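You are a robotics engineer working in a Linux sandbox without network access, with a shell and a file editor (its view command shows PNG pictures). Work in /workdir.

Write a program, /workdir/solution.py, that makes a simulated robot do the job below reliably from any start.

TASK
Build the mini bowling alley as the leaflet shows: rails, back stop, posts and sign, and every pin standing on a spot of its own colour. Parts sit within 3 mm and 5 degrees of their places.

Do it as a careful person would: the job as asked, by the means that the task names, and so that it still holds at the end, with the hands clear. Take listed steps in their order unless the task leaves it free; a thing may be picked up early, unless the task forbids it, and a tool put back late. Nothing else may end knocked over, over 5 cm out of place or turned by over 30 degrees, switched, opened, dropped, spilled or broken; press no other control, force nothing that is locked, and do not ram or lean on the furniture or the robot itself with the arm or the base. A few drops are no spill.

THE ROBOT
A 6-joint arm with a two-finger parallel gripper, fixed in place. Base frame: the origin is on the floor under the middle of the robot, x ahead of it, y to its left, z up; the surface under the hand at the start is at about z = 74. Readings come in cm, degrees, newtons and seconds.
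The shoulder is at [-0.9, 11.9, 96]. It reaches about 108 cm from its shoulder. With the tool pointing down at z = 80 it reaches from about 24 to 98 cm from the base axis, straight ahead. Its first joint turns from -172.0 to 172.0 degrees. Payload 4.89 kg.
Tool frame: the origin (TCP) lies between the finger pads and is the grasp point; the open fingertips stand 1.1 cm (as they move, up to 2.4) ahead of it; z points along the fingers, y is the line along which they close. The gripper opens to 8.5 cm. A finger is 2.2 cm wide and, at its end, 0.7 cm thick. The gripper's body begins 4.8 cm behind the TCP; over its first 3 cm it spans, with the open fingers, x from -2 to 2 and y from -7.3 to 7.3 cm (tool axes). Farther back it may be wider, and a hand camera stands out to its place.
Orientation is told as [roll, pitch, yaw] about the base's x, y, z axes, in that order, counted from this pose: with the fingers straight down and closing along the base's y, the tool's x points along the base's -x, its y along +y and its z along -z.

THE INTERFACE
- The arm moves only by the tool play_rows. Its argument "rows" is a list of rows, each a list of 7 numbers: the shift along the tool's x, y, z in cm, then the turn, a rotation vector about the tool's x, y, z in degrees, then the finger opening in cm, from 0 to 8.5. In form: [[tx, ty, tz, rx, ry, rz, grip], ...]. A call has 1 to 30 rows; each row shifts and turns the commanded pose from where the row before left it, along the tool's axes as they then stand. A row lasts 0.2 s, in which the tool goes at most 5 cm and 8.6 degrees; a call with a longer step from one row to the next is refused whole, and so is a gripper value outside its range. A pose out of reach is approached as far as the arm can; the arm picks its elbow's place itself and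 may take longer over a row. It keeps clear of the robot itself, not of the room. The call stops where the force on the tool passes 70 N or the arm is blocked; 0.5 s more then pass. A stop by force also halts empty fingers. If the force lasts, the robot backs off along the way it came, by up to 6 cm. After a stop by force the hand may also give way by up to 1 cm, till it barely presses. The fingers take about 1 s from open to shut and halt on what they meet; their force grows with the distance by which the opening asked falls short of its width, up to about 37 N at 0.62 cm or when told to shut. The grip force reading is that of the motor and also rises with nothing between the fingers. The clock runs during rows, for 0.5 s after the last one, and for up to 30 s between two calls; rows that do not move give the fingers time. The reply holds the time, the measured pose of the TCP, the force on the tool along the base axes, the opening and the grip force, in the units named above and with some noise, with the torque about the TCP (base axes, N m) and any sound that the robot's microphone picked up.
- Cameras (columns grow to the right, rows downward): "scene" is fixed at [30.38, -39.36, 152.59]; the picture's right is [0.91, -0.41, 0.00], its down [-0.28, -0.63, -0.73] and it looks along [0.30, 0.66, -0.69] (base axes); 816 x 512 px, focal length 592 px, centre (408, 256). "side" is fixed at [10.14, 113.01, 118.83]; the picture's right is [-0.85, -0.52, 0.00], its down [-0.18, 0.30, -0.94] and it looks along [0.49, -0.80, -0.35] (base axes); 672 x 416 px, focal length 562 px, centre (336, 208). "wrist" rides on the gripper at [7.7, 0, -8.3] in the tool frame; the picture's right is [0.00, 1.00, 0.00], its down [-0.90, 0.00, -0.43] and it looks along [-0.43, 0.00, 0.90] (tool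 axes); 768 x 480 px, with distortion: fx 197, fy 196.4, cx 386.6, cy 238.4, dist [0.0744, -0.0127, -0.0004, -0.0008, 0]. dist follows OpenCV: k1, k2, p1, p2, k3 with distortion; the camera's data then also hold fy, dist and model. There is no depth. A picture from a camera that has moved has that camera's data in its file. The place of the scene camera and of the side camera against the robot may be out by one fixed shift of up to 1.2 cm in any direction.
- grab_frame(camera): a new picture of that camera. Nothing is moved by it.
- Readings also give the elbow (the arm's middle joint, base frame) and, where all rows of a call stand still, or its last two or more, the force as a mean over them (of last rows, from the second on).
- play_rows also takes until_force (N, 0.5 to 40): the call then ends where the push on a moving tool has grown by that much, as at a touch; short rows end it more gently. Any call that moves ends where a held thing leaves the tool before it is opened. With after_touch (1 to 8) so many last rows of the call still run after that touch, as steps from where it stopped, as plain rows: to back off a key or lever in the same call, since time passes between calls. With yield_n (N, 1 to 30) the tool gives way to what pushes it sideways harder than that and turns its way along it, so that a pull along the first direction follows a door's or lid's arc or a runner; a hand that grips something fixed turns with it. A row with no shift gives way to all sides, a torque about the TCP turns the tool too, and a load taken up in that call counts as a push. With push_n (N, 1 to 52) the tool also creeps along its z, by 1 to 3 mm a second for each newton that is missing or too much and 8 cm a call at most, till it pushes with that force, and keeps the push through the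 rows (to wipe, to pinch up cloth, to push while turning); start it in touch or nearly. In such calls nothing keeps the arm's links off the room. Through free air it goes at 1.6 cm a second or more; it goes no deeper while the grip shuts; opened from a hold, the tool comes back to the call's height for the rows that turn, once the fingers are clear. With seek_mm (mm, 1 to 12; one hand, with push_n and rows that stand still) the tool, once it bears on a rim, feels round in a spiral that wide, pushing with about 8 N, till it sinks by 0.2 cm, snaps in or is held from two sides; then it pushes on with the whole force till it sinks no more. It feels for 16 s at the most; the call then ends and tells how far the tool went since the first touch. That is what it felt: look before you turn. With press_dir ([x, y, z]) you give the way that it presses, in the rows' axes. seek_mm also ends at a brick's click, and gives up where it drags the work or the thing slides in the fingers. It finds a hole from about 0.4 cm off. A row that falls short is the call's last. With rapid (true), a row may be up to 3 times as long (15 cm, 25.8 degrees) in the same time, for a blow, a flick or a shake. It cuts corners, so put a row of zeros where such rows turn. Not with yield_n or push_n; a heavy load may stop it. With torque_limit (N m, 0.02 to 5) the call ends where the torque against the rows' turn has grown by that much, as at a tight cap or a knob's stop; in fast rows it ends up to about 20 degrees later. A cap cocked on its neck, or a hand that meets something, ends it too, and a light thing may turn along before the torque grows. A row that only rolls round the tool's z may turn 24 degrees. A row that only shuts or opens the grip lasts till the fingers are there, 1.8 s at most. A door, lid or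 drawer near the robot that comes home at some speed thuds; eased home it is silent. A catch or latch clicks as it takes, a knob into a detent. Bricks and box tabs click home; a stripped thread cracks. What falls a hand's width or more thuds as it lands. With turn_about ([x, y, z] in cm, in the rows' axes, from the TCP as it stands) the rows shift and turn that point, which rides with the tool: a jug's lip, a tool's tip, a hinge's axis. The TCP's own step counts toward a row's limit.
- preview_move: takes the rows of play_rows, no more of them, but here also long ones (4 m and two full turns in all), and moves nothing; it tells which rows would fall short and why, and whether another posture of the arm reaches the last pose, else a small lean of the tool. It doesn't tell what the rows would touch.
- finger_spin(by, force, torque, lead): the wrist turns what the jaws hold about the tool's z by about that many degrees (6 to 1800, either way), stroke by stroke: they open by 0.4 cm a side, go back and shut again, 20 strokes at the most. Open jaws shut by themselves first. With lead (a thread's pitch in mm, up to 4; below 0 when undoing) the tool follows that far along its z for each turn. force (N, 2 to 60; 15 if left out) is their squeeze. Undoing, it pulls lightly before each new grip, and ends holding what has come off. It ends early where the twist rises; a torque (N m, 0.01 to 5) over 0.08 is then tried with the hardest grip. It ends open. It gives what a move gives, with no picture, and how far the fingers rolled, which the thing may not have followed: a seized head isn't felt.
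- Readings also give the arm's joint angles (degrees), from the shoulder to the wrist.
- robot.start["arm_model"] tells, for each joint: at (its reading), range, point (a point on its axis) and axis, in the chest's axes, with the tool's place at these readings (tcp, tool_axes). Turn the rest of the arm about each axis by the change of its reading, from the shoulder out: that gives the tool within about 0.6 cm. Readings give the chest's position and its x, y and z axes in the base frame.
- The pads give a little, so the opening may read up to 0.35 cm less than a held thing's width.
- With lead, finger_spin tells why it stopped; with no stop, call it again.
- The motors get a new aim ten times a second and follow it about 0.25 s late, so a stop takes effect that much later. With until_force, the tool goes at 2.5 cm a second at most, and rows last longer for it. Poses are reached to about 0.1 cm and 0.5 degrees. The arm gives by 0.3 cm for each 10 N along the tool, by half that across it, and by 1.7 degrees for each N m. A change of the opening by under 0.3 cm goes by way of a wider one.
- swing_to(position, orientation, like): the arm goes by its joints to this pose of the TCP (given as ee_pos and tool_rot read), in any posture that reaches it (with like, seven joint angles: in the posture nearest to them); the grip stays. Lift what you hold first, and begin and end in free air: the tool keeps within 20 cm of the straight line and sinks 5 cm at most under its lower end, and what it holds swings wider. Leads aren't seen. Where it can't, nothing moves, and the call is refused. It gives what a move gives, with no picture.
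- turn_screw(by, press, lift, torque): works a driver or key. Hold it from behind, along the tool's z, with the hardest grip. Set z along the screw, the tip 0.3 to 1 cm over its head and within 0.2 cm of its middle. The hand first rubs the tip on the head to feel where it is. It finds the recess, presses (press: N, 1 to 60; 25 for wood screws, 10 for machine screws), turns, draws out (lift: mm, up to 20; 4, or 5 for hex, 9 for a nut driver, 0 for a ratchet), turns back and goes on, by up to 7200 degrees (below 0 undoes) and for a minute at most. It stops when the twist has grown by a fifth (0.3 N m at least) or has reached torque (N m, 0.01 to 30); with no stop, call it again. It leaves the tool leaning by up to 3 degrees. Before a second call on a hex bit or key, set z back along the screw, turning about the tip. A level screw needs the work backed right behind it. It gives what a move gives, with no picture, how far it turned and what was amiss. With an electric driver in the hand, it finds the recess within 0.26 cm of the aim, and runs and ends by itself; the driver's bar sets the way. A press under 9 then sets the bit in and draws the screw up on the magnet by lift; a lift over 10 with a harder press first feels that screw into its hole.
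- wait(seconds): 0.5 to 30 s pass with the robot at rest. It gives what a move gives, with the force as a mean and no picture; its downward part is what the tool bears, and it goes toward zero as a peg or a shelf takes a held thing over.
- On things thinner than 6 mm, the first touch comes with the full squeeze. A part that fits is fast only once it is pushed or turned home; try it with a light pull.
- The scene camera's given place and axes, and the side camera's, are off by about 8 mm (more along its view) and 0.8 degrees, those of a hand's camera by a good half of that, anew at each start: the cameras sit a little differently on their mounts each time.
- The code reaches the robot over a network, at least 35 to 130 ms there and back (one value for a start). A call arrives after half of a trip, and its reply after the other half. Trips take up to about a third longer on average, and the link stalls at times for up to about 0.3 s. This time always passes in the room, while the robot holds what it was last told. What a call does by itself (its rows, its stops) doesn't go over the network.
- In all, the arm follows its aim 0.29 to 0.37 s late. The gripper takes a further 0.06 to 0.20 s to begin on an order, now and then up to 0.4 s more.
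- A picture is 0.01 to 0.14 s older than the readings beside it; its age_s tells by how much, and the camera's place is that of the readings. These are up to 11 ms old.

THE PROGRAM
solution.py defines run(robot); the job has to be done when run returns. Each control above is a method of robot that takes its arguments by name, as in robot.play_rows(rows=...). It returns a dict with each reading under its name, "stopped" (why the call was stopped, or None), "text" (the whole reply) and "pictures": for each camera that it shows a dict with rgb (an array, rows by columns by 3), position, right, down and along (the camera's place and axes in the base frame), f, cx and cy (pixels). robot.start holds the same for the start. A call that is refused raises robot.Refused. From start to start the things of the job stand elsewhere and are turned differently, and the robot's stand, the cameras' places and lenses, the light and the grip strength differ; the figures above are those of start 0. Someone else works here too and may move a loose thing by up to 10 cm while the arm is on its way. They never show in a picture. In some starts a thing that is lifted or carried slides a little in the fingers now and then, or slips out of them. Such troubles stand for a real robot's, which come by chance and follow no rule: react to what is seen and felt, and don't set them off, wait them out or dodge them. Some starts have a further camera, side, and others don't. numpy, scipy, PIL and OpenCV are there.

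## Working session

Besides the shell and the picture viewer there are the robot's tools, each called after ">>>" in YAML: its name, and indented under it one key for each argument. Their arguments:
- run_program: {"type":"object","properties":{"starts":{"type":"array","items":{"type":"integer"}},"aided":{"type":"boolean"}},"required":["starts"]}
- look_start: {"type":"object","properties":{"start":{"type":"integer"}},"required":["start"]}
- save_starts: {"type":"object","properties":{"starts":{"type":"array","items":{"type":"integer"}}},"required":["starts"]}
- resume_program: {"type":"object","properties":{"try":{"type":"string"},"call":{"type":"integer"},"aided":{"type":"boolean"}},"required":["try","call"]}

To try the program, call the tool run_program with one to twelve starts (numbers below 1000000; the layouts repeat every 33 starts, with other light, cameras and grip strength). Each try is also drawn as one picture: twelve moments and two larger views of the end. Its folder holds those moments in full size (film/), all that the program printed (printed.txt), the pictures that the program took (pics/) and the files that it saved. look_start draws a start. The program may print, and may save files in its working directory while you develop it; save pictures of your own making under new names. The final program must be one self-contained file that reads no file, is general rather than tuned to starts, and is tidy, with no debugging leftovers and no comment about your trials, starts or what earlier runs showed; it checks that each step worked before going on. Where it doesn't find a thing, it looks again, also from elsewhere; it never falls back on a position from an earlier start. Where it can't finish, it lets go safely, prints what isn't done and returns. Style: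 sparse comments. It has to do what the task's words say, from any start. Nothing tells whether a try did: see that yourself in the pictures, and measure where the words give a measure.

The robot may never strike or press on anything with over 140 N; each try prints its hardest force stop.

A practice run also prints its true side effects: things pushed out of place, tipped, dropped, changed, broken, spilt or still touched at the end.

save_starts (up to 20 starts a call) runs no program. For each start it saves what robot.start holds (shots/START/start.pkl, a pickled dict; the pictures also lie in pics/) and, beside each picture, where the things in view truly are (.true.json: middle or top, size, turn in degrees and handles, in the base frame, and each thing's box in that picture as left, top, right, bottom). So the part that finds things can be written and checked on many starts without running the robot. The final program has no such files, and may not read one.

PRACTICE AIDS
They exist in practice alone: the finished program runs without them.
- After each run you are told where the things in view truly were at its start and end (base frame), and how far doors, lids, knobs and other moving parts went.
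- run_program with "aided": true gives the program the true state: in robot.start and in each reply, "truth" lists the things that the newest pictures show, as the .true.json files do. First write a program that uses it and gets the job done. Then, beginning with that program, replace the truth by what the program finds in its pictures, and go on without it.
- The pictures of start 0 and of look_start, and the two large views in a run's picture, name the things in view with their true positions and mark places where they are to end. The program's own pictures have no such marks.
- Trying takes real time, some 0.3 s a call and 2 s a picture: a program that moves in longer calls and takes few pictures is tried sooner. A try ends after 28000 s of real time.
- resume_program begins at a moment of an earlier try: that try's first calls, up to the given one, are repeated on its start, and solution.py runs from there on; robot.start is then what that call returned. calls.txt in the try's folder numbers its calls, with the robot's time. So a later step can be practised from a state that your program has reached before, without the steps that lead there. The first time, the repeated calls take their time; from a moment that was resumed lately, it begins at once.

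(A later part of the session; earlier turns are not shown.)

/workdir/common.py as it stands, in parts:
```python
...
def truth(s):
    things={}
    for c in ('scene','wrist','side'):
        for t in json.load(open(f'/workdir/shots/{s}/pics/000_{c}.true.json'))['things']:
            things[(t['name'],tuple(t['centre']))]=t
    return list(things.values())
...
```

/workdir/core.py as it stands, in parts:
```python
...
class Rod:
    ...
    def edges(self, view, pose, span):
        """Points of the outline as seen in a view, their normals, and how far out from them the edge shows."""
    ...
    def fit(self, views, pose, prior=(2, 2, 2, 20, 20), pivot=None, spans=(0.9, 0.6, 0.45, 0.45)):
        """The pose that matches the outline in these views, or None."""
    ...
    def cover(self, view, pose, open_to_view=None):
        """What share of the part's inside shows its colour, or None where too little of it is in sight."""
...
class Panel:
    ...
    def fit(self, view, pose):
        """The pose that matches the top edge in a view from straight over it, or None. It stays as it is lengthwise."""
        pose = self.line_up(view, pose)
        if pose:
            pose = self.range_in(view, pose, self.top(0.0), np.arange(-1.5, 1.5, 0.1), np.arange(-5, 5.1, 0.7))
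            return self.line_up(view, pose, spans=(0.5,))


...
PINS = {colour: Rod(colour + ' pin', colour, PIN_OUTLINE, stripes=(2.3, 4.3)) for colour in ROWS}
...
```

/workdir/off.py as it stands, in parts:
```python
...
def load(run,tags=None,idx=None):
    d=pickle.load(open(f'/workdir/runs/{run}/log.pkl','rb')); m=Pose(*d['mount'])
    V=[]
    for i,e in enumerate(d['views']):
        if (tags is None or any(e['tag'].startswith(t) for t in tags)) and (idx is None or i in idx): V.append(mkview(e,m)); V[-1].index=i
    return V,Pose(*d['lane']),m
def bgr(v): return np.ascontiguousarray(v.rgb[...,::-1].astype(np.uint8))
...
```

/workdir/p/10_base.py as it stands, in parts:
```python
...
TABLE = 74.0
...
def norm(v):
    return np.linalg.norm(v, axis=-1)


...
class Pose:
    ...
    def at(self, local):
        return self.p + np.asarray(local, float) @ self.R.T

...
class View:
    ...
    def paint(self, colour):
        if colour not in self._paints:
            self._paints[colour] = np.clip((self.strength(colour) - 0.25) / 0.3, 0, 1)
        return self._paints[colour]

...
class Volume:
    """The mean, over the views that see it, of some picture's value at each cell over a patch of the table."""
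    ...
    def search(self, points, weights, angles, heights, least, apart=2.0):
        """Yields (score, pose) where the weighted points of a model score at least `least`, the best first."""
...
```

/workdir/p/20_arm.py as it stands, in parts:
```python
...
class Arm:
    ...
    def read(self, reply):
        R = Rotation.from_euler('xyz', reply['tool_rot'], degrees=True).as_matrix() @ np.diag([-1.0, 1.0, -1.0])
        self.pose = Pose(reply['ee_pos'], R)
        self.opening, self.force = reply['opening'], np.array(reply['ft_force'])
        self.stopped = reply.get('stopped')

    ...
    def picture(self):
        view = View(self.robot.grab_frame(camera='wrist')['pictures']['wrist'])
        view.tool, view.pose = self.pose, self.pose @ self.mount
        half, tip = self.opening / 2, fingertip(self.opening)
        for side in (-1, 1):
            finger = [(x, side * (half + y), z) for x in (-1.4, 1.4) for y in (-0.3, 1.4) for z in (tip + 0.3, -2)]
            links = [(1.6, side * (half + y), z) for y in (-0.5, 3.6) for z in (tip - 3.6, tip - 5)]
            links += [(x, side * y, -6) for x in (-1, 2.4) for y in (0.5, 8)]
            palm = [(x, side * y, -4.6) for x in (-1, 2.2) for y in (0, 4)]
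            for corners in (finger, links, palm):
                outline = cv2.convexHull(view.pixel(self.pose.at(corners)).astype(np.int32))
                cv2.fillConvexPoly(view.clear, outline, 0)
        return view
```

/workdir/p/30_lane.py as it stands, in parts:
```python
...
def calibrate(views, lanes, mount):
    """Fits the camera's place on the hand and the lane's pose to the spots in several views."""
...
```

```bash
cd /workdir && cat p/30_lane.py p/40_parts.py p/50_find.py
```

```text
# ---------------------------------------------------------------- the lane

ROWS = ('blue', 'green', 'yellow', 'red')
SPOTS = np.array([(4.5 * (i - (3 - row) / 2), -12.88 + 3.897 * row, 0) for row in range(4) for i in range(4 - row)])
SPOT_COLOURS = [ROWS[row] for row in range(4) for _ in range(4 - row)]
SPOT_RADIUS = 1.65
LANE_RISE = 2.3
GROOVE_X, GROOVE_MIDDLE, GROOVE_DEPTH = 9.8, 0.8, 0.9
HOLE_X, HOLE_Y, HOLE_DEPTH = 7.0, -20.0, 3.0
SIGN_HEIGHT, CAP_RADIUS = 5.45, 0.75


def search_lane(view, middle, reach, cell):
    """The best match of the spots' pattern in a picture, as (score from 0 to 1, the lane's pose)."""
    steps = np.arange(-reach, reach, cell)
    points = grid(middle[0] + steps, middle[1] + steps, [middle[2]])[:, :, 0]
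    pixels = view.pixel(points)
    inner = disc(1.2 / cell)
    outer = disc(2.7 / cell)
    gap = disc(2.0 / cell)
    outer -= np.pad(gap, (len(outer) - len(gap)) // 2)
    maps = {}
    for colour in ROWS:
        paint = sample(view.paint(colour) * view.clear, pixels)
        maps[colour] = np.maximum(cv2.filter2D(paint, -1, inner / inner.sum()) - 1.5 * cv2.filter2D(paint, -1, outer / outer.sum()), 0)
    hub, best = SPOTS.mean(0), (0.0, None)
    for angle in np.arange(0, 360, 8 * cell):
        R = turn(angle * Z)
        score = sum(shifted(maps[colour], R @ (spot - hub) / cell) for spot, colour in zip(SPOTS, SPOT_COLOURS))
        if score.max() / len(SPOTS) > best[0]:
            best = score.max() / len(SPOTS), Pose(points[peak(score)] - R @ hub, R)
    return best


def spot_pixels(view, lane):
    """The indices and the pixels of the spots that show whole."""
    found = [(i, find_circle(view, spot, SPOT_RADIUS, 0.5)) for i, spot in enumerate(lane.at(SPOTS))]
    found = [(i, centre) for i, centre in found if centre is not None
             and view.sample(view.paint(SPOT_COLOURS[i]), centre) > 0.5]
    return [i for i, _ in found], view.pixel(np.reshape([centre for _, centre in found], (-1, 3)))


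def calibrate(views, lanes, mount):
    """Fits the camera's place on the hand and the lane's pose to the spots in several views."""
    lane = lanes[0]
    for _ in range(2):
        seen = [spot_pixels(view, guess) for view, guess in zip(views, lanes)]

        def misses(v):
            spots = lane.varied(np.r_[v[6:9], 0, 0, v[9]]).at(SPOTS)
            for view in views:
                view.pose = view.tool @ mount.varied(v[:6])
            return np.concatenate([(view.pixel(spots[which]) - pixels).ravel()
                                   for view, (which, pixels) in zip(views, seen)] + [0.1 * v[:6]])

        fit = least_squares(misses, np.zeros(10), loss='soft_l1', f_scale=0.3)
        error = np.sqrt(np.mean(misses(fit.x) ** 2))
        mount, lane = mount.varied(fit.x[:6]), lane.varied(np.r_[fit.x[6:9], 0, 0, fit.x[9]])
        lanes = [lane] * len(views)
    good = sum(len(which) >= 6 for which, _ in seen) >= 4 and error < 0.6
    return (mount, lane) if good else None


def track_lane(views, lane):
    """The lane's pose after a small shift on the table, or None where too few spots show."""
    for _ in range(2):
        seen = [(view, *spot_pixels(view, lane)) for view in views]
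        if len({i for _, which, _ in seen for i in which}) < 5:
            return None

        def misses(v):
            spots = lane.varied([v[0], v[1], 0, 0, 0, v[2]]).at(SPOTS)
            return np.concatenate([(view.pixel(spots[which]) - pixels).ravel() for view, which, pixels in seen])

        v = least_squares(misses, np.zeros(3), loss='soft_l1', f_scale=0.3).x
        lane = lane.varied([v[0], v[1], 0, 0, 0, v[2]])
    return lane


# ---------------------------------------------------------------- the parts

class Solid:
    """A box, rounded by a radius, that the hand keeps clear of."""

    def __init__(self, pose, low, high, radius=0.0):
        low, high = np.array(low, float), np.array(high, float)
        self.pose, self.half, self.radius = pose @ Pose((low + high) / 2), (high - low) / 2, radius

    def distance(self, points):
        q = np.abs(self.pose.local(points)) - self.half
        return norm(np.maximum(q, 0)) + np.minimum(q.max(-1), 0) - self.radius


def nudge(pose, pivot, v):
    """The pose shifted by v[:3] and turned by v[3:6] about `pivot`, all in its own axes."""
    return pose @ Pose(pivot + v[:3], turn(v[3:6])) @ Pose(-pivot)


def motion_rows(points, normals, pivot):
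    """How far points move along their normals with each part of a nudge."""
    return np.c_[normals, np.radians(np.cross(points - pivot, normals))]


class Rod:
    """A turned part. Its frame lies in the middle of its foot, with z along its axis."""

    def __init__(self, name, colour, outline, stripes=(-1, -1)):
        self.name, self.colour, self.outline, self.stripes = name, colour, np.array(outline, float), stripes
        self.length, self.radius = self.outline[-1, 1], self.outline[:, 0].max()
        edges = np.diff(self.outline, axis=0)
        slopes = bearing(edges) - 90
        rings = []
        for start, edge, slope, after in zip(self.outline, edges, slopes, np.r_[slopes[1:], 90]):
            rings += [(*(start + t * edge), slope) for t in np.linspace(0, 1, int(norm(edge) / 0.3) + 2)]
            rings += [(*(start + edge), a) for a in np.arange(slope, after, 12)[1:]]
        r, h, slope = (column[:, None, None] for column in np.array(rings).T)
        around = heading(np.arange(0, 360, 7.5))
        self.skin = r * around + h * Z
        self.normals = np.cos(np.radians(slope)) * around + np.sin(np.radians(slope)) * Z

    def width(self, h):
        return 2 * np.interp(h, self.outline[1:-1, 1], self.outline[1:-1, 0])

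    def plain(self, h):
        return (h < self.stripes[0]) | (h > self.stripes[1])

    def balls(self):
        h = np.linspace(0.6 * self.radius, self.length - 0.5, 9)
        return np.c_[0 * h, 0 * h, h, np.maximum(self.width(h), self.width(h + 1)) / 2]

    def solids(self, pose):
        body = self.outline[self.outline[:, 0] > 0.9 * self.radius, 1].max()
        top = self.width(self.length - 0.6) / 2
        return [Solid(pose, 0.5 * self.radius * Z, (body - 0.4) * Z, self.radius),
                Solid(pose, (body - 0.4) * Z, (self.length - 0.4) * Z, top + 0.05)]

    def edges(self, view, pose, span):
        """Points of the outline as seen in a view, their normals, and how far out from them the edge shows."""
        facing = ((self.skin - pose.local(view.pose.p)) * self.normals).sum(-1) > 0
        rim = facing != np.roll(facing, 1, 1)
        rim[1:] |= facing[1:] != facing[:-1]
        rim &= self.plain(self.skin[..., 2])
        points, normals = self.skin[rim], self.normals[rim]
        rays = unit(points - pose.local(view.pose.p))
        normals = unit(normals - rays * (normals * rays).sum(-1, keepdims=True))
        keep = np.unique(np.round(view.pixel(pose.at(points)) / 2), axis=0, return_index=True)[1]
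        points, normals = points[keep], normals[keep]
        t = np.arange(-min(span, 0.9 * self.radius), span + 0.01, 0.04)
        pixels = view.pixel(pose.at(points[:, None] + normals[:, None] * t[:, None]))
        paint = sample(view.paint(self.colour), pixels)
        rough = t[np.argmax(np.cumsum(paint - 0.5, 1), 1)]
        slope = (np.gradient(sample(view.rgb, pixels), axis=1) ** 2).sum(-1) + 1e-6
        slope *= np.exp(-((t - rough[:, None]) / 0.2) ** 2)
        inner = t < rough[:, None]
        good = (sample(view.clear, pixels).min(1) > 0.99) & (inner.sum(1) > 2) & (rough < span - 0.1) \
            & (np.abs(paint - inner).mean(1) < 0.2)
        return points[good], normals[good], (slope @ t / slope.sum(1))[good]

    def fit(self, views, pose, prior=(2, 2, 2, 20, 20), pivot=None, spans=(0.9, 0.6, 0.45, 0.45)):
        """The pose that matches the outline in these views, or None."""
        pivot = self.length / 2 * Z if pivot is None else pivot
        total = np.zeros(7)
        for span in spans:
            found = [self.edges(view, pose, span) for view in views]
            points, normals, offsets = (np.concatenate(column) for column in zip(*found))
            if len(offsets) < 12:
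                return None
            design = np.c_[motion_rows(points, normals, pivot), np.ones(len(offsets))]
            v, miss = robust_solve(design, offsets, 0.05, np.r_[prior, 1e-3, 0.02], total)
            pose, total[:6] = nudge(pose, pivot, v), total[:6] + v[:6]
        return pose if np.median(miss) < 0.09 else None

    def cover(self, view, pose, open_to_view=None):
        """What share of the part's inside shows its colour, or None where too little of it is in sight."""
        h = np.linspace(0.7, self.length - 0.5, 14)
        h = h[self.plain(h), None]
        across = unit(np.cross(pose.z, pose.p - view.pose.p))
        points = np.concatenate([pose.p + h * pose.z + side * 0.3 * self.width(h) * across for side in (-1, 0, 1)])
        free = view.sample(view.clear if open_to_view is None else open_to_view, points) > 0.7
        return np.mean(view.sample(view.paint(self.colour), points[free]) > 0.5) if free.mean() > 0.35 else None

    def search(self, volume, lying, floors, least):
        h = np.linspace(0.8, self.length - 0.7, 9)
        h = h[self.plain(h) & (lying or h > self.length - 8)]
        if lying:
            model = Pose((-self.length / 2, 0, self.radius), axes(X, Z))
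            ring, angles = np.array([Y, -Y]), np.arange(0, 360, 10)
        else:
            model, ring, angles = Pose(), heading(np.arange(0, 360, 60)), [0]
        around = (h[:, None] * Z + ring[:, None] * (self.width(h)[:, None] / 2 + 0.9)).reshape(-1, 3)
        beyond = np.array([self.length + 1.0, -1.0][:1 + lying])[:, None] * Z
        points = model.at(np.r_[h[:, None] * Z, around, beyond])
        weights = np.r_[np.full(len(h), 1 / len(h)), np.full(len(around), -0.5 / len(around)), np.full(len(beyond), -0.1)]
        return [(score, pose @ model) for score, pose in
                itertools.islice(volume.search(points, weights, angles, floors, least, apart=1.7), 12)]


class Panel:
    """A cardboard part. Its frame lies in the middle of its lower edge, with x along it and z up."""
    FLUTE = 0.765

    def __init__(self, name, top_line, grip_at=0.0, thickness=0.3):
        self.name, self.top_line, self.grip_at, self.thickness = name, np.array(top_line, float), grip_at, thickness
        self.half = self.top_line[-1, 0]

    def top(self, s, w=0.0):
        s, w = np.broadcast_arrays(s, w)
        return np.stack([s, w, np.interp(s, *self.top_line.T)], -1)

    def balls(self):
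        top = self.top(np.linspace(-self.half, self.half, int(self.half) + 2))
        return np.c_[np.r_[top, top * [1, 1, 0] + 0.3 * Z], np.full(2 * len(top), self.thickness / 2 + 0.15)]

    def solids(self, pose):
        spans = zip(self.top_line, self.top_line[1:])
        return [Solid(pose, (a[0], 0, 0), (b[0], 0, max(a[1], b[1])), self.thickness / 2) for a, b in spans]

    def search(self, speckle, least):
        on = self.top(np.linspace(0.5 - self.half, self.half - 0.5, 16))
        beside = np.r_[on[::3] + 1.6 * Y, on[1::3] - 1.6 * Y]
        beyond = self.top(np.outer([-1, 1], self.half + np.array([0.9, 1.8])).ravel())
        weights = np.r_[np.full(16, 1 / 16), np.full(len(beside), -0.7 / len(beside)), np.full(4, -1 / 16)]
        angles = np.arange(0, 180 if self.top_line[0, 1] == self.top_line[-1, 1] else 360, 36 / self.half)
        return speckle.search(np.r_[on, beside, beyond], weights, angles, TABLE + np.arange(0, 2.5, 0.4), least)

    def ripple(self, view, pose, w):
        """The flutes' complex strength along the top edge (rows) at these offsets across it (columns)."""
        s = np.arange(0.3 - self.half, self.half - 0.3, self.FLUTE / 8)
        pixels = view.pixel(pose.at(self.top(s[:, None], w)))
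        light = np.sqrt(sample(view.rgb, pixels)[..., 0] + 8)
        light -= cv2.blur(light, (1, 8))
        seen = cv2.erode(sample(view.clear, pixels).min(1)[:, None], np.ones((9, 1))) > 0.99
        return s, light * seen * np.exp(-2j * np.pi * s / self.FLUTE)[:, None], seen[:, 0]

    def sightings(self, view, pose, span):
        """Places along the top edge, and how far across from them the flutes show."""
        w = np.arange(-span - 0.3, span + 0.31, 0.05)
        s, ripple, seen = self.ripple(view, pose, w)
        found = []
        for i in range(0, len(s) - 32, 12):
            window = np.hanning(34)[1:-1] * seen[i:i + 32]
            energy = np.abs(window @ ripple[i:i + 32] / 16) ** 2
            middle = np.argmax(np.convolve(energy, np.ones(7), 'same'))
            near = np.abs(w - w[middle]) < 0.33
            if window.sum() > 14 and abs(w[middle]) <= span and energy[near].mean() > 0.002 + 3 * np.median(energy[~near]):
                found.append((s[i + 16], energy[near] @ w[near] / energy[near].sum()))
        return np.reshape(found, (-1, 2)).T

    def line_up(self, view, pose, spans=(1.0, 0.5)):
        """The pose moved across and turned to match the top edge in a view from straight over it, or None."""
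        for span in spans:
            s, w = self.sightings(view, pose, span)
            if len(s) < 3:
                return None
            v, miss = robust_solve(np.c_[np.ones(len(s)), np.radians(s)], w, 0.05, (2, 10), (0, 0))
            pose = pose.varied([0, v[0], 0, 0, 0, v[1]])
        return pose if np.median(miss) < 0.08 else None

    def beat(self, view, pose):
        """The flutes' strength and phase over all of the edge that shows, as one complex number."""
        w = np.arange(-0.3, 0.31, 0.075)
        across = self.ripple(view, pose, w)[1].sum(0) / 100
        energy = np.abs(across) ** 2 + 1e-9
        return across @ np.tanh((w - energy @ w / energy.sum()) / 0.06)

    def range_in(self, view, pose, pivot, rises, pitches):
        """The pose raised and pitched about `pivot` till the flutes show at their true spacing."""
        def placed(v):
            return nudge(pose, pivot, np.array([0, 0, v[0], 0, v[1], 0]))

        options = grid(rises, pitches).reshape(-1, 2)
        for fineness in (0.5, 0.2, 0.08, 0):
            best = max(options, key=lambda v: abs(self.beat(view, placed(v))))
            options = best + fineness * grid(np.arange(-2, 3) * 0.12, np.arange(-2, 3) * 1.0).reshape(-1, 2)
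        return placed(best)

    def end_shifts(self, view, pose):
        """How far along each end of the top edge that shows against a bluer ground lies from where it should."""
        t = np.arange(-1.8, 1.81, 0.04)
        shifts = []
        for end in (-1, 1):
            pixels = view.pixel(pose.at(self.top(end * (self.half + t[:, None]), np.array([-0.08, 0, 0.08]))))
            rgb = sample(view.rgb, pixels).mean(1)
            brown = (rgb[:, 0] - rgb[:, 2]) / (rgb.sum(1) + 30)
            ground, card = np.median(brown[-12:]), np.median(brown[:25])
            if sample(view.clear, pixels).min() > 0.99 and card - ground > 0.05:
                share = np.clip((brown - ground) / (card - ground), 0, 1)
                shifts.append((end, end * t[np.argmax(np.cumsum(share - 0.4))]))
        return shifts

    def fit(self, view, pose):
        """The pose that matches the top edge in a view from straight over it, or None. It stays as it is lengthwise."""
        pose = self.line_up(view, pose)
        if pose:
            pose = self.range_in(view, pose, self.top(0.0), np.arange(-1.5, 1.5, 0.1), np.arange(-5, 5.1, 0.7))
            return self.line_up(view, pose, spans=(0.5,))


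PIN_OUTLINE = [(0, 0), (1.3, 0), (1.43, 0.15), (1.48, 4.0), (1.42, 4.6), (1.27, 5.2), (1.03, 5.85), (0.82, 6.4),
               (0.74, 6.85), (0.74, 7.25), (0.9, 7.27), (0.9, 8.4), (0.82, 8.5), (0, 8.5)]
PINS = {colour: Rod(colour + ' pin', colour, PIN_OUTLINE, stripes=(2.3, 4.3)) for colour in ROWS}
POST = Rod('post', 'wood', [(0, 0), (0.4, 0), (0.5, 0.15), (0.5, 13.35), (0.4, 13.5), (0, 13.5)])
RAIL = Panel('rail', [(-19.2, 6.1), (-6.7, 6.1), (2.9, 3.1), (19.2, 3.1)], grip_at=-3.0)
BACK_STOP = Panel('back stop', [(-11.4, 8.2), (11.4, 8.2)])
SIGN = Panel('sign', [(-6.2, 5.4), (6.2, 5.4)], thickness=1.6)


# ---------------------------------------------------------------- finding things

class Thing:
    def __init__(self, kind, pose, placed=False):
        self.kind, self.pose, self.placed = kind, pose, placed

    @property
    def middle(self):
        return self.pose.at(self.kind.balls()[:, :3].mean(0))

    @property
    def upright(self):
        return self.pose.z[2] > 0.9


def blank_out(mask, view, balls):
    centres = balls[:, :3]
    for centre, pixel, radius in zip(centres, view.pixel(centres), balls[:, 3]):
        depth = view.pose.local(centre)[2]
        if depth > 2 and np.abs(pixel).max() < 2000:
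            cv2.circle(mask, tuple(map(int, np.round(pixel))), int(view.focal[0] * radius / depth + 1.5), 0, -1)


def placed_balls(kind, pose):
    balls = kind.balls()
    return np.c_[pose.at(balls[:, :3]), balls[:, 3]]


def sunk_in_board(lane, point):
    x, y, z = lane.local(point)
    return abs(x) < 11 and abs(y) < 22 and z < 0.6


def find_pins(views, lane, frame, size, known=()):
    """The pins, standing or lying, in a patch of the table, other than the known ones."""
    found = []
    floors = [TABLE, TABLE + 0.9, lane.p[2]]
    for colour, kind in PINS.items():
        taken = [thing for thing in known if thing.kind is kind]
        visible = {}
        for view in views:
            others = np.max([view.paint(other) for other in ROWS if other != colour], 0)
            visible[view] = view.clear * (1 - others)
            for spot in lane.at(SPOTS[np.array(SPOT_COLOURS) == colour]):
                rim = spot + (SPOT_RADIUS + 0.1) * heading(np.arange(0, 360, 20))
                if view.pose.local(rim)[:, 2].min() > 2:
                    cv2.fillConvexPoly(visible[view], np.round(view.pixel(rim)).astype(np.int32), 0)
            for thing in taken:
                blank_out(visible[view], view, placed_balls(kind, thing.pose))
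        volume = Volume(views, lambda view: view.paint(colour), frame, size, visible.get)
        guesses = kind.search(volume, False, floors, 0.4) + kind.search(volume, True, floors, 0.45)
        for _, pose in sorted(guesses, key=lambda guess: -guess[0]):
            if len(taken) == SPOT_COLOURS.count(colour):
                break
            seeing = [view for view in views if kind.cover(view, pose, visible[view]) is not None]
            pose = kind.fit(seeing, pose) if len(seeing) > 1 else None
            if pose is None or not plausible(Thing(kind, pose), lane, found + list(known)):
                continue
            covers = [cover for cover in (kind.cover(view, pose, visible[view]) for view in seeing) if cover is not None]
            if len(covers) > 1 and np.percentile(covers, 25) > 0.62:
                found.append(Thing(kind, pose))
                taken.append(found[-1])
                for view in views:
                    blank_out(visible[view], view, placed_balls(kind, pose))
    return found


def plausible(thing, lane, others):
    ends = thing.pose.at(np.outer([0.15, 0.5, 0.85], thing.kind.length * Z))
    rest = thing.pose.p[2] if thing.upright else ends[:, 2].min() - thing.kind.radius
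    solids = [solid for other in others if isinstance(other.kind, Rod) for solid in other.kind.solids(other.pose)]
    return TABLE - 0.7 < rest < TABLE + 6 and not sunk_in_board(lane, ends[1]) \
        and all(solid.distance(ends).min() > 0.2 for solid in solids)


def find_posts(views, lane, frame, size, count, known=()):
    volume = Volume(views, lambda view: view.paint('wood'), frame, size)
    found = []
    for _, pose in POST.search(volume, False, [TABLE + 0.9, lane.p[2]], 0.55):
        if len(found) < count and all(norm(thing.pose.p - pose.p) > 3 for thing in found + list(known)):
            found.append(Thing(POST, pose))
    return found


def find_sign(views, frame, size):
    volume = Volume(views, lambda view: view.paint('teal'), frame, size)
    face = grid(np.linspace(-5.5, 5.5, 6), [0], [0.5, 1.2, 4.0, 4.7]).reshape(-1, 3)
    points = np.r_[face, face[::2] + 2 * Y, face[1::2] - 2 * Y]
    weights = np.r_[np.full(24, 1 / 24), np.full(24, -0.3 / 24)]
    for _, pose in volume.search(points, weights, np.arange(0, 180, 4), [TABLE, TABLE + 0.9], 0.1):
        return [Thing(SIGN, pose)]
    return []


def sign_by_caps(view, pose):
    """The sign's pose set by its sleeves' caps, or None."""
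    for slack in (0.0, -0.6, 0.6):
        caps = [find_circle(view, pose.at([x + slack, 0, SIGN_HEIGHT]), CAP_RADIUS, 0.5) for x in (-HOLE_X, HOLE_X)]
        if caps[0] is not None and caps[1] is not None and abs(norm(caps[1] - caps[0]) - 2 * HOLE_X) < 0.3:
            along = unit(caps[1] - caps[0])
            R = axes(Z - along * along[2], along)
            return Pose((caps[0] + caps[1]) / 2 - SIGN_HEIGHT * R[:, 2], R)


def surface_points(views):
    """Points in space from the features that neighbouring views share."""
    sift, features, points = cv2.SIFT_create(500), [], []
    for view in views:
        grey = cv2.cvtColor(view.rgb, cv2.COLOR_RGB2GRAY).astype(np.uint8)
        keys, looks = sift.detectAndCompute(grey, (view.clear * 255).astype(np.uint8))
        if len(keys) > 5:
            features.append((view.pose.p, view.ray([key.pt for key in keys]), looks))
    for (a, rays_a, looks_a), (b, rays_b, looks_b) in itertools.combinations(features, 2):
        for best, second in cv2.BFMatcher().knnMatch(looks_a, looks_b, k=2) if norm(a - b) < 24 else []:
            rays = np.array([rays_a[best.queryIdx], rays_b[best.trainIdx]])
            if best.distance < 0.8 * second.distance and angle_between(*rays) > 8:
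                point, miss = meet(np.array([a, b]), rays)
                if miss[0] < 0.08 and (point - a) @ rays[0] > 5:
                    points.append(point)
    return np.reshape(points, (-1, 3))


def find_leaflet(views):
    """The leaflet's frame (x along its foot, y into it, z up its face) and its half width, or None."""
    points = surface_points(views)
    points = points[(points[:, 2] > TABLE + 8) & (points[:, 2] < TABLE + 30)]
    if len(points) < 30:
        return None
    trios = points[np.random.default_rng(0).integers(len(points), size=(400, 3))]
    normals = unit(np.cross(trios[:, 1] - trios[:, 0], trios[:, 2] - trios[:, 0]))
    near = np.abs(((points - trios[:, :1]) * normals[:, None]).sum(-1)) < 0.4
    face = points[near[np.argmax(near.sum(1) * (np.abs(normals[:, 2]) < 0.8) * (norm(normals) > 0.5))]]
    if len(face) < 30:
        return None
    normal = np.linalg.svd(face - face.mean(0), full_matrices=False)[2][2]
    normal *= np.sign(normal @ (face.mean(0) - views[0].pose.p))
    along = unit(np.cross(normal, Z))
    frame = Pose(face.mean(0), axes(np.cross(along, normal), along))
    low, high = np.percentile(frame.local(face)[:, 0], [1, 99])
    return frame @ Pose([(low + high) / 2, 0, (TABLE - frame.p[2]) / frame.z[2]]), (high - low) / 2 + 4
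```

```bash
cd /workdir && cat dev/log.py dev/survey.py off.py common.py t10.py build.py; cat shots/4/*.true.json 2>/dev/null | head -5; ls shots/4 shots/4/pics; ls runs/013_start4
```

```text
import pickle as _pickle, time as _time
np.set_printoptions(suppress=True, precision=2, linewidth=220)
LOG = []
_picture = Arm.picture
def _logged_picture(self):
    grab = self.robot.grab_frame
    box = {}
    class Proxy:
        def grab_frame(s, camera):
            box['rep'] = grab(camera=camera); return box['rep']
    robot, self.robot = self.robot, Proxy()
    try: view = _picture(self)
    finally: self.robot = robot
    pic = dict(box['rep']['pictures']['wrist']); pic['rgb'] = cv2.imencode('.png', pic['rgb'])[1]
    LOG.append(dict(pic=pic, tool=(self.pose.p, self.pose.R), opening=self.opening, mount=(self.mount.p, self.mount.R), truth=box['rep'].get('truth'), tag=TAG[0]))
    view.index = len(LOG) - 1
    return view
TAG = ['']
Arm.picture = _logged_picture
def dump(**extra): _pickle.dump(dict(views=LOG, **extra), open('log.pkl', 'wb'))
def eye_pose(arm, eye, facings, lean=0.0):
    for pull in np.arange(0, 30, 2.0):
        best = None
        for f in facings:
            R = turn(lean * np.cross(f, Z)) @ axes(-Z, -f)
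            inward = unit((arm.kin.base - eye) * [1, 1, 0])
            pose = Pose(eye + pull * inward - R @ arm.mount.p, R)
            if arm.kin.spare(pose.p, R) > 0:
                cost = arm.kin.between(arm.aim, pose, 1)[2]
                if best is None or cost < best[0]: best = cost, pose
        if best: return best[1]

def run(robot):
    arm = Arm(robot); t0 = _time.time()
    sc, lane = max((search_lane(View(p), [30, 0, TABLE + LANE_RISE], 90, 0.6) for p in robot.start['pictures'].values()), key=lambda r: r[0])
    hub = lane.at(SPOTS.mean(0)); views = []; lanes = []
    TAG[0] = 'cal'
    out = bearing(hub - arm.kin.base)
    for a, back, h, lean in [(0, 0, 24, 0), (-85, 7, 21, 22), (-85, -5, 21, -18), (0, 7, 21, 22), (85, 0, 19, 0), (85, 7, 21, 22), (85, -5, 21, -18)]:
        f = heading(out + a)
        pose = eye_pose(arm, hub + h * Z - back * f, [f], lean)
        arm.move(pose); v = arm.picture(); s, l = search_lane(v, hub, 16, 0.25)
        print(a, s, l.p, bearing(l.x), arm.stopped); views.append(v); lanes.append(l); hub = l.at(SPOTS.mean(0))
    m0 = arm.mount
    arm.mount, lane = calibrate(views, lanes, arm.mount)
    print('lane', lane.p, bearing(lane.x), 'mount', m0.local(arm.mount.p), rotvec_of(m0.R.T @ arm.mount.R), _time.time() - t0)
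    TAG[0] = 'survey'
    arm.move(arm.aim.moved((96 - arm.aim.p[2]) * Z))
    for i, y in enumerate(np.arange(-45, 46, 15)):
        for x in (-8, 4, 16)[::1 if i % 2 else -1]:
            arm.move(eye_pose(arm, lane.at([x, y, 28]), [lane.y, -lane.y] if y < -20 else [-lane.y, lane.y] if False else [lane.y]) if y < 20 else eye_pose(arm, lane.at([x, y, 28]), [lane.y, -lane.y]))
            arm.picture()
    print('done', _time.time() - t0)
    dump(lane=(lane.p, lane.R), mount=(arm.mount.p, arm.mount.R))
from core import *
from common import *
import time,glob
np.set_printoptions(suppress=True,precision=2,linewidth=220)
def mkview(e,mount):
    pic=dict(e['pic']); pic['rgb']=cv2.imdecode(pic['rgb'],1)
    class R:
        def grab_frame(s,camera): return {'pictures':{'wrist':pic}}
    a=Arm.__new__(Arm); a.robot=R(); a.pose=Pose(*e['tool']); a.opening=e['opening']; a.mount=mount
    v=a.picture(); v.tag=e['tag']; v.truth=e['truth']; v.opening=e['opening']; return v
def load(run,tags=None,idx=None):
    d=pickle.load(open(f'/workdir/runs/{run}/log.pkl','rb')); m=Pose(*d['mount'])
    V=[]
    for i,e in enumerate(d['views']):
        if (tags is None or any(e['tag'].startswith(t) for t in tags)) and (idx is None or i in idx): V.append(mkview(e,m)); V[-1].index=i
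    return V,Pose(*d['lane']),m
def bgr(v): return np.ascontiguousarray(v.rgb[...,::-1].astype(np.uint8))
S13=[2,4,8,9,13,20,25,28]
import numpy as np, pickle, json, cv2
def truth(s):
    things={}
    for c in ('scene','wrist','side'):
        for t in json.load(open(f'/workdir/shots/{s}/pics/000_{c}.true.json'))['things']:
            things[(t['name'],tuple(t['centre']))]=t
    return list(things.values())
def true_lane(s):
    T=truth(s); b=[t for t in T if t['name']=='back stop'][0]; r=[t for t in T if t['name']=='side rail']
    a=np.radians(b['yaw']); 
    rc=np.mean([t['centre'] for t in r],0)[:2]
    for a in (a,a+np.pi):
        X=np.array([np.cos(a),np.sin(a)]);Y=np.array([-X[1],X[0]])
        if (rc-b['centre'][:2])@Y>0: break
    o=np.array(b['centre'][:2])-7.6*X+26.5*Y
    return np.r_[o,76.3],a
from off import *
for s in S13:
    V,lane,m=load(f'013_start{s}'); m,lane=calibrate(V,[lane]*len(V),m); V=V[7:]
    T=truth(s); t=time.time(); F=find_pins(V,lane,lane,(84,124)); t1=time.time()-t
    def err(th):
        c=th.pose.at(th.kind.length/2*Z); e=min([t for t in T if th.kind.name.split()[0] in t['name']],key=lambda t:norm(c-t['centre']))
        return '%s%s %.2f/%.0f'%(th.kind.name[0],'' if th.upright else 'L',norm((c-e['centre'])[:2]),angle_between(th.pose.z,Z)-e['tilt'])
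    P=find_posts(V,lane,lane,(84,124),2); S=find_sign(V,lane,(84,124)); L=find_leaflet(V)
    e=[t for t in T if 'sign' in t['name']][0]
    print(s,len(F),' '.join(map(err,F+P)),'%.1fs'%t1,'sign',(S[0].pose.p-e['centre'])[:2],'leaf',lane.local(L[0].p),L[0].y@lane.R,round(L[1],1))
import glob,sys
dev=len(sys.argv)>1
parts=sorted(glob.glob('/workdir/p/[0-9]*.py'))
src=''.join(open(f).read() for f in parts)
open('/workdir/core.py','w').write(src)
if dev: src+=''.join('\n\n'+open(f'/workdir/dev/{n}.py').read() for n in sys.argv[1:])
open('/workdir/solution.py','w').write(src)
print(len(src.splitlines()),'lines', 'DEV' if dev else 'FINAL')
shots/4:
pics
start.pkl

shots/4/pics:
000_scene.json
000_scene.png
000_scene.true.json
000_side.json
000_side.png
000_side.true.json
000_wrist.json
000_wrist.png
000_wrist.true.json
calls.txt
film
film.png
log.pkl
pics
printed.txt
solution.py
```

View /workdir/start0/pics/000_scene.png

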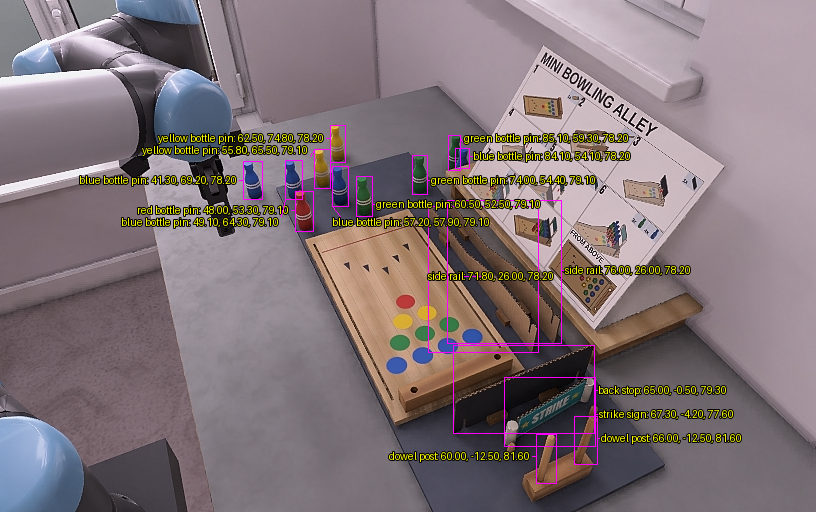

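```bash
cd /workdir && cat > t11.py <<'E'
from off import *
import sys
s=int(sys.argv[1])
V,lane,m=load(f'013_start{s}'); m,lane=calibrate(V,[lane]*len(V),m); V=V[7:]
T=truth(s)
floors=[TABLE,TABLE+0.9,lane.p[2]]
for colour,kind in PINS.items():
    vol=Volume(V,lambda v:v.paint(colour),lane,(84,124))
    G=kind.search(vol,False,floors,0.2)+kind.search(vol,True,floors,0.2)
    seen=set()
    for t in T:
        if not t['name'].startswith(colour): continue
        if tuple(t['centre']) in seen: continue
        seen.add(tuple(t['centre']))
        g=[(sc,p) for sc,p in G if norm(p.at(4.25*Z)-t['centre'])<2.5]
        print(colour,t['centre'],t['tilt'],[round(sc,2) for sc,p in g],end=' ')
        if not g: print(); continue
        sc,p=max(g,key=lambda x:x[0])
        seeing=[v for v in V if kind.cover(v,p) is not None]
        n=[len(kind.edges(v,p,0.9)[0]) for v in seeing]
        q=kind.fit(seeing,p)
        print('n',sum(n),len(seeing),'fit',None if q is None else (q.at(4.25*Z)-t['centre']), np.array([kind.cover(v,q or p) or 0 for v in seeing]))
E
python t11.py 13; python t11.py 8
```

```text
blue [57.6, -37.3, 79.1] 0 [0.52, 0.43] n 348 12 fit [0.1  0.07 0.09] [0.   0.   0.   0.   0.75 0.75 0.77 0.73 0.71 0.97 1.   0.73]
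blue [48.8, -32.2, 79.1] 0 [0.56, 0.35] n 413 10 fit [ 0.04 -0.05  0.07] [0.   0.   0.   0.7  0.87 0.7  0.83 1.   0.77 0.9 ]
blue [63.6, -27.0, 79.1] 0 [0.53, 0.37] n 471 12 fit [ 0.06 -0.01  0.06] [0.   0.   0.   0.   0.7  0.7  0.93 0.87 0.8  0.77 1.   1.  ]
blue [86.9, -33.3, 78.2] 0 [0.42] n 253 9 fit [ 0.08  0.01 -0.07] [0.   0.   0.   0.   0.89 0.67 1.   0.73 0.83]
green [73.1, -24.6, 75.5] 90 [0.51] n 243 13 fit None [0.   0.   0.   0.   0.   0.66 0.84 0.83 0.73 0.81 0.67 0.73 0.63]
green [81.6, -50.8, 78.2] 0 [0.58, 0.54, 0.32] n 354 11 fit [ 0.03 -0.   -0.04] [0.   0.   0.06 0.9  1.   1.   0.87 0.93 0.8  0.87 0.  ]
green [75.0, -47.1, 79.1] 0 [0.57, 0.54] n 242 9 fit [ 0.02  0.   -0.05] [0.   0.   0.   0.77 0.   0.9  0.9  0.77 1.  ]
yellow [54.9, -29.4, 79.1] 0 [0.48, 0.48, 0.38] n 229 11 fit [ 0.04 -0.    0.06] [0.   0.   0.   0.   0.   0.   0.87 0.73 1.   0.93 0.87]
yellow [57.6, -22.6, 79.1] 0 [0.47, 0.3] n 478 13 fit [-0.   -0.02  0.07] [0.   0.   0.   0.   0.   0.   0.77 1.   0.8  0.9  0.8  0.77 1.  ]
red [56.7, -13.0, 78.2] 0 [0.52, 0.48, 0.27, 0.2, 0.4, 0.33] n 400 12 fit [ 0.02 -0.04  0.04] [0.   0.   0.   0.   0.   0.86 0.65 0.87 0.97 0.97 0.87 1.  ]
blue [47.7, 51.7, 79.1] 0 [0.65, 0.41] n 489 11 fit [-0.04  0.02  0.03] [0.   0.   0.7  0.83 0.7  0.7  1.   0.73 0.87 0.9  0.77]
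blue [52.5, 67.6, 79.1] 0 [0.54, 0.47] n 224 10 fit None [0.   0.   0.   0.7  0.5  0.57 0.8  0.63 0.47 0.97]
blue [80.8, 55.3, 78.3] 0 [0.65, 0.43] n 582 13 fit [ 0.08  0.   -0.06] [0.   0.   0.17 0.7  0.7  0.77 0.9  0.83 0.73 1.   0.73 0.8  0.9 ]
blue [60.4, 51.2, 79.1] 0 [0.59, 0.5] n 369 11 fit [-0.01  0.03  0.17] [0.   0.   0.63 0.7  0.57 0.73 0.9  1.   0.83 0.   0.73]
green [46.8, 75.5, 75.5] 90 [0.46] n 276 10 fit [-0.02  0.09  0.03] [0.   0.   0.   0.   0.   0.37 0.73 1.   1.   1.  ]
green [65.1, 61.4, 79.1] 0 [0.62, 0.53] n 375 11 fit [-0.03  0.03  0.15] [0.   0.   0.   0.62 0.73 0.73 1.   1.   1.   0.97 0.77]
green [71.7, 54.4, 79.1] 0 [0.6, 0.46] n 516 13 fit [-0.01  0.02  0.14] [0.   0.   0.85 0.7  0.83 0.73 0.87 0.8  1.   1.   0.83 0.   0.87]
yellow [70.2, 73.3, 75.5] 90 [0.52] n 388 12 fit [ 0.01  0.07 -0.02] [0.   0.   0.   0.   0.   0.53 0.5  0.77 0.87 1.   1.   1.  ]
yellow [57.4, 58.2, 79.1] 0 [0.59, 0.49, 0.37] n 391 15 fit [-0.    0.04  0.22] [0.   0.   0.   0.   0.79 0.77 0.7  0.6  0.73 1.   0.53 0.77 0.77 0.97 0.87]
red [51.7, 59.1, 79.1] 0 [0.6, 0.51, 0.21, 0.37] n 391 14 fit [0.01 0.03 0.16] [0.   0.   0.   0.   0.73 0.87 0.45 0.77 1.   1.   0.7  0.8  0.77 0.93]
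```

```bash
cd /workdir && cat > t12.py <<'E'
from off import *
ims=[]
for s in (13,8):
    V,lane,m=load(f'013_start{s}')
    for i in (23,26):
        ims.append(bgr(V[i]))
cv2.imwrite('v/a.png',np.vstack([np.hstack(ims[:2]),np.hstack(ims[2:])]))
E
python t12.py
```

```text
(no output)
```

View /workdir/v/a.png

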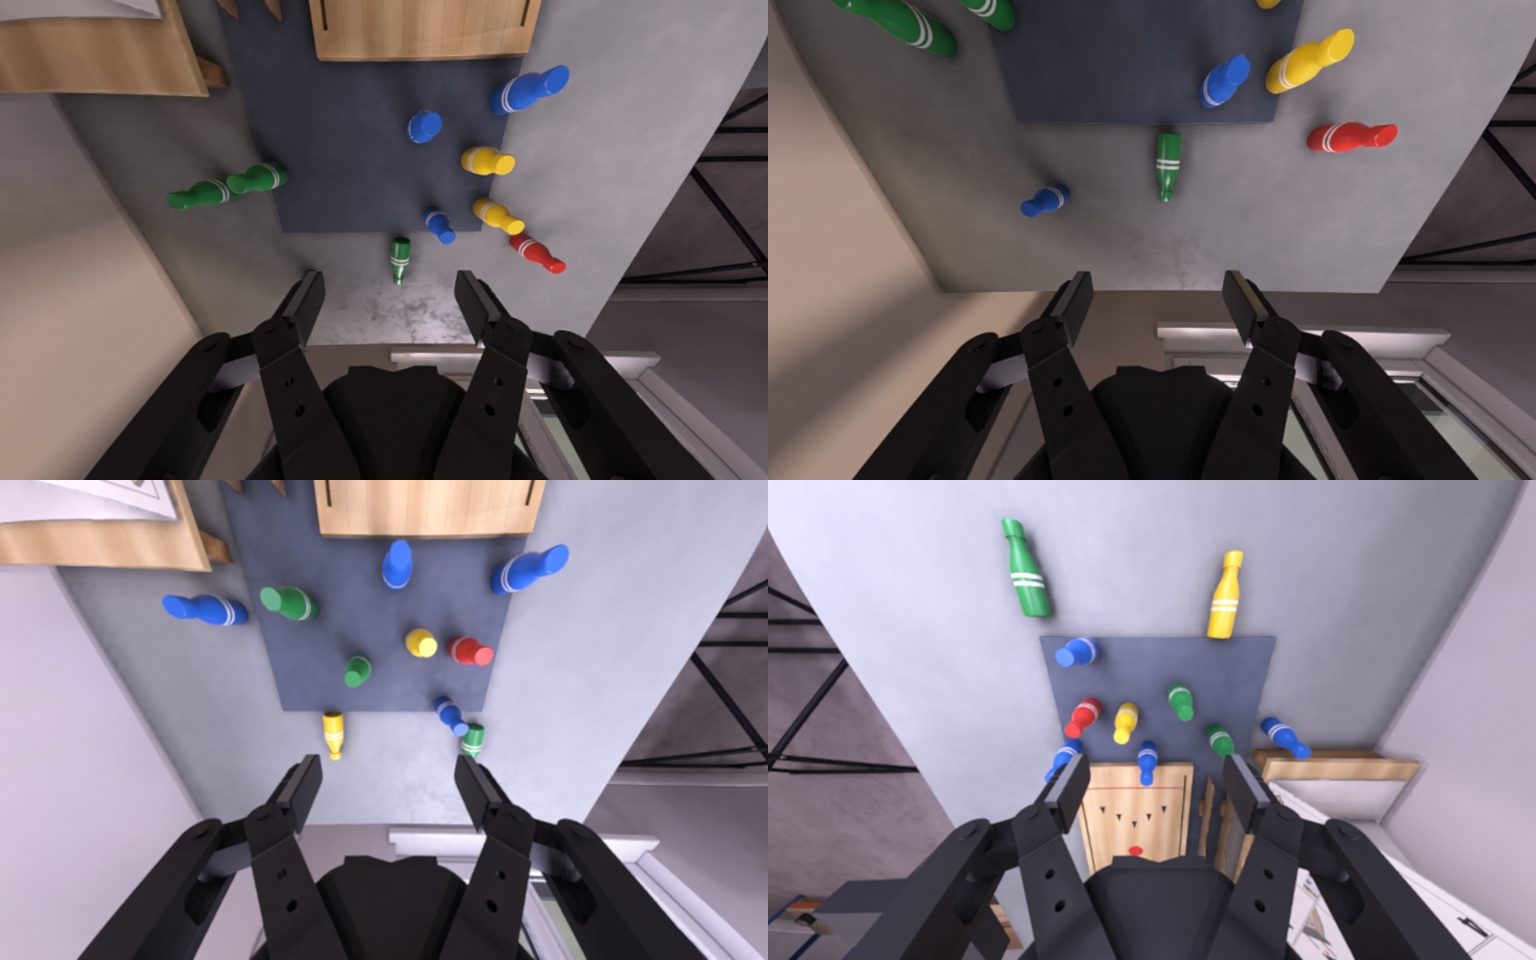

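```bash
cd /workdir && python - <<'E'
import re
s=open('p/20_arm.py').read()
s=s.replace("palm = [(x, side * y, -4.6) for x in (-1, 2.2) for y in (0, 4)]","palm = [(x, side * y, z) for x, z in ((-1, -4.6), (2.2, -4.6), (3, -9)) for y in (0, 8)]")
open('p/20_arm.py','w').write(s)
E
python build.py; cat > t12.py <<'E'
from off import *
ims=[]
for s in (13,8):
    V,lane,m=load(f'013_start{s}')
    for i in (9,16):
        im=bgr(V[i]); im[V[i].clear<0.5,2]=160; ims.append(im)
cv2.imwrite('v/a.png',np.vstack([np.hstack(ims[:2]),np.hstack(ims[2:])]))
E
python t12.py
```

```text
886 lines FINAL
```

View /workdir/v/a.png

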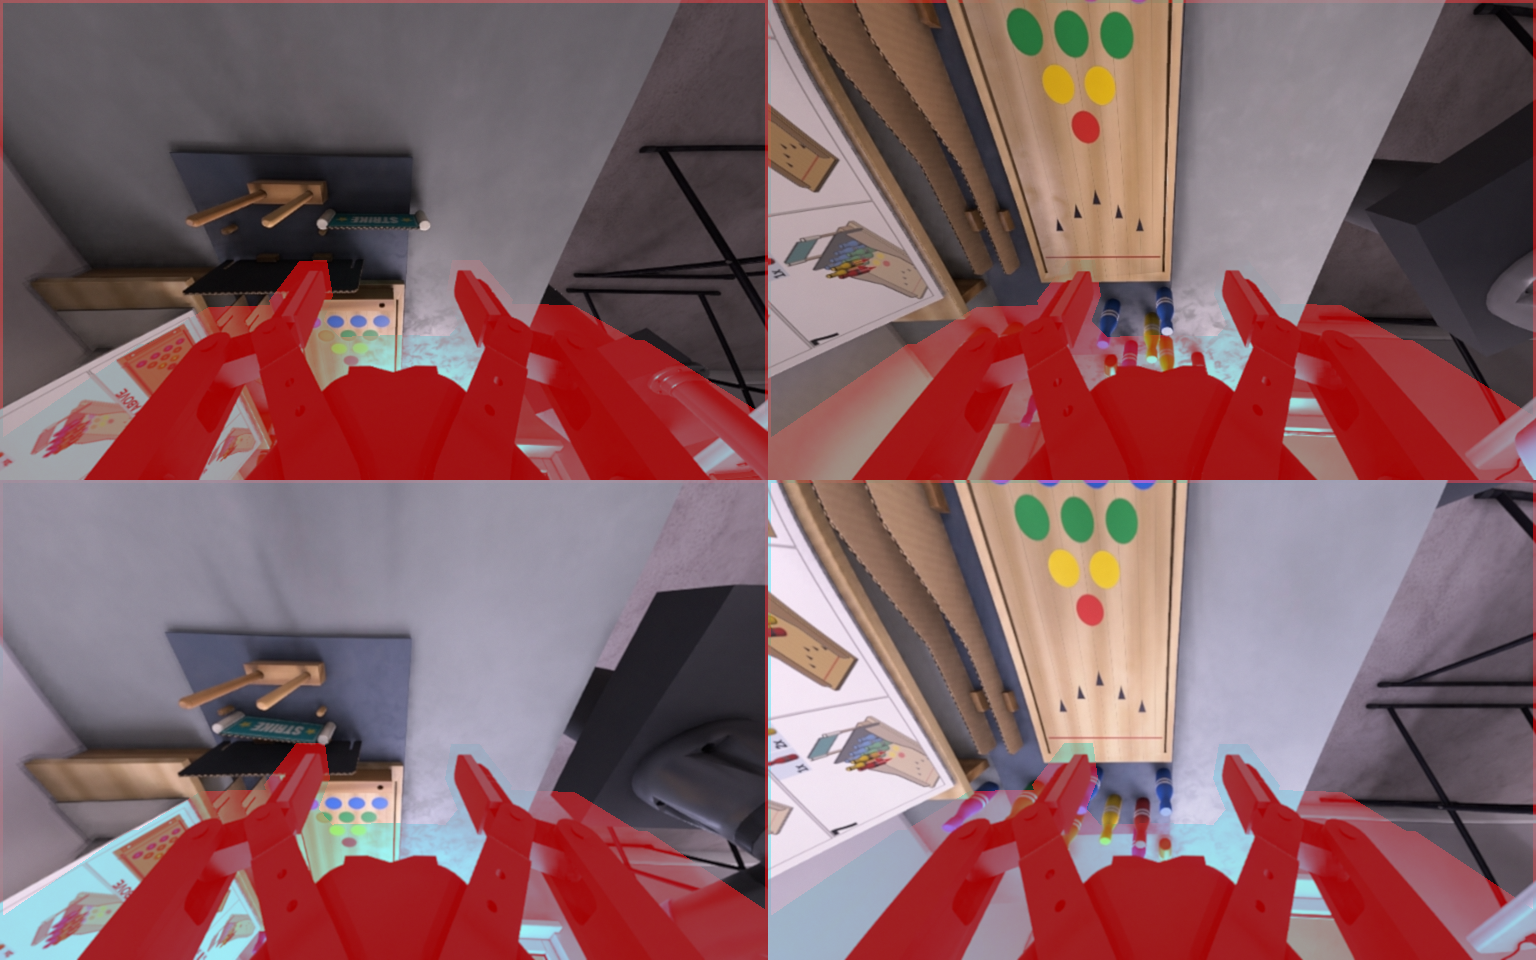

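```bash
cd /workdir && python t10.py
```

```text
2 10 b 0.03/0 b 0.04/0 b 0.02/0 b 0.03/0 g 0.02/0 g 0.04/1 g 0.04/0 y 0.03/0 y 0.02/1 r 0.04/0 p 0.22/0 p 0.23/0 13.2s sign [ 1.41 -1.5 ] leaf [18.18 -0.16 -2.35] [ 0.87  0.   -0.5 ] 23.6
4 8 b 0.05/1 b 0.09/0 b 0.07/1 b 0.08/0 g 0.05/1 y 0.06/0 y 0.01/0 r 0.08/0 p 0.22/0 p 0.26/0 12.2s sign [-0.12  0.3 ] leaf [18.28  0.36 -2.36] [ 0.87 -0.   -0.49] 23.4
8 10 b 0.04/0 b 0.05/2 b 0.03/0 b 0.09/1 gL 0.09/2 g 0.04/0 g 0.03/0 yL 0.07/3 y 0.04/0 r 0.03/0 p 0.20/0 p 0.20/0 11.0s sign [-2.29  0.18] leaf [18.51  1.97 -2.31] [ 0.87  0.02 -0.5 ] 23.5
9 9 b 0.06/0 b 0.05/0 b 0.07/0 g 0.03/0 g 0.04/0 g 0.06/1 yL 0.07/1 y 0.04/0 r 0.05/0 p 0.22/0 p 0.24/0 9.1s sign [0.21 0.11] leaf [18.62  2.64 -2.32] [ 0.87 -0.01 -0.5 ] 23.3
13 9 b 0.11/0 b 0.08/1 b 0.06/0 b 0.06/0 g 0.03/0 g 0.03/1 y 0.04/0 y 0.03/0 r 0.04/0 p 0.53/0 p 0.49/0 8.9s sign [-0.13 -0.03] leaf [18.41  0.18 -2.25] [ 0.87  0.   -0.49] 23.4
20 10 b 0.07/2 b 0.03/0 b 0.05/1 b 0.01/0 gL 0.62/-0 g 0.03/1 g 0.05/0 y 0.03/1 y 0.03/0 r 0.02/0 p 0.21/0 p 0.22/0 8.8s sign [-0.19 -0.12] leaf [18.19  0.19 -2.35] [ 0.87 -0.   -0.5 ] 23.6
25 10 bL 0.02/1 b 0.06/0 b 0.07/0 b 0.04/0 gL 0.02/0 g 0.07/0 g 0.01/1 y 0.06/1 y 0.06/1 r 0.05/0 p 0.20/0 p 0.24/0 8.7s sign [-0.02 -0.  ] leaf [18.35 -2.29 -2.3 ] [ 0.86  0.02 -0.5 ] 23.3
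28 9 b 0.07/0 b 0.09/0 b 0.08/0 b 0.05/0 g 0.06/0 g 0.08/2 y 0.02/1 y 0.07/0 r 0.04/0 p 0.21/0 p 0.21/0 7.3s sign [0.1  0.17] leaf [18.2   0.41 -2.26] [ 0.87 -0.   -0.5 ] 23.4
```

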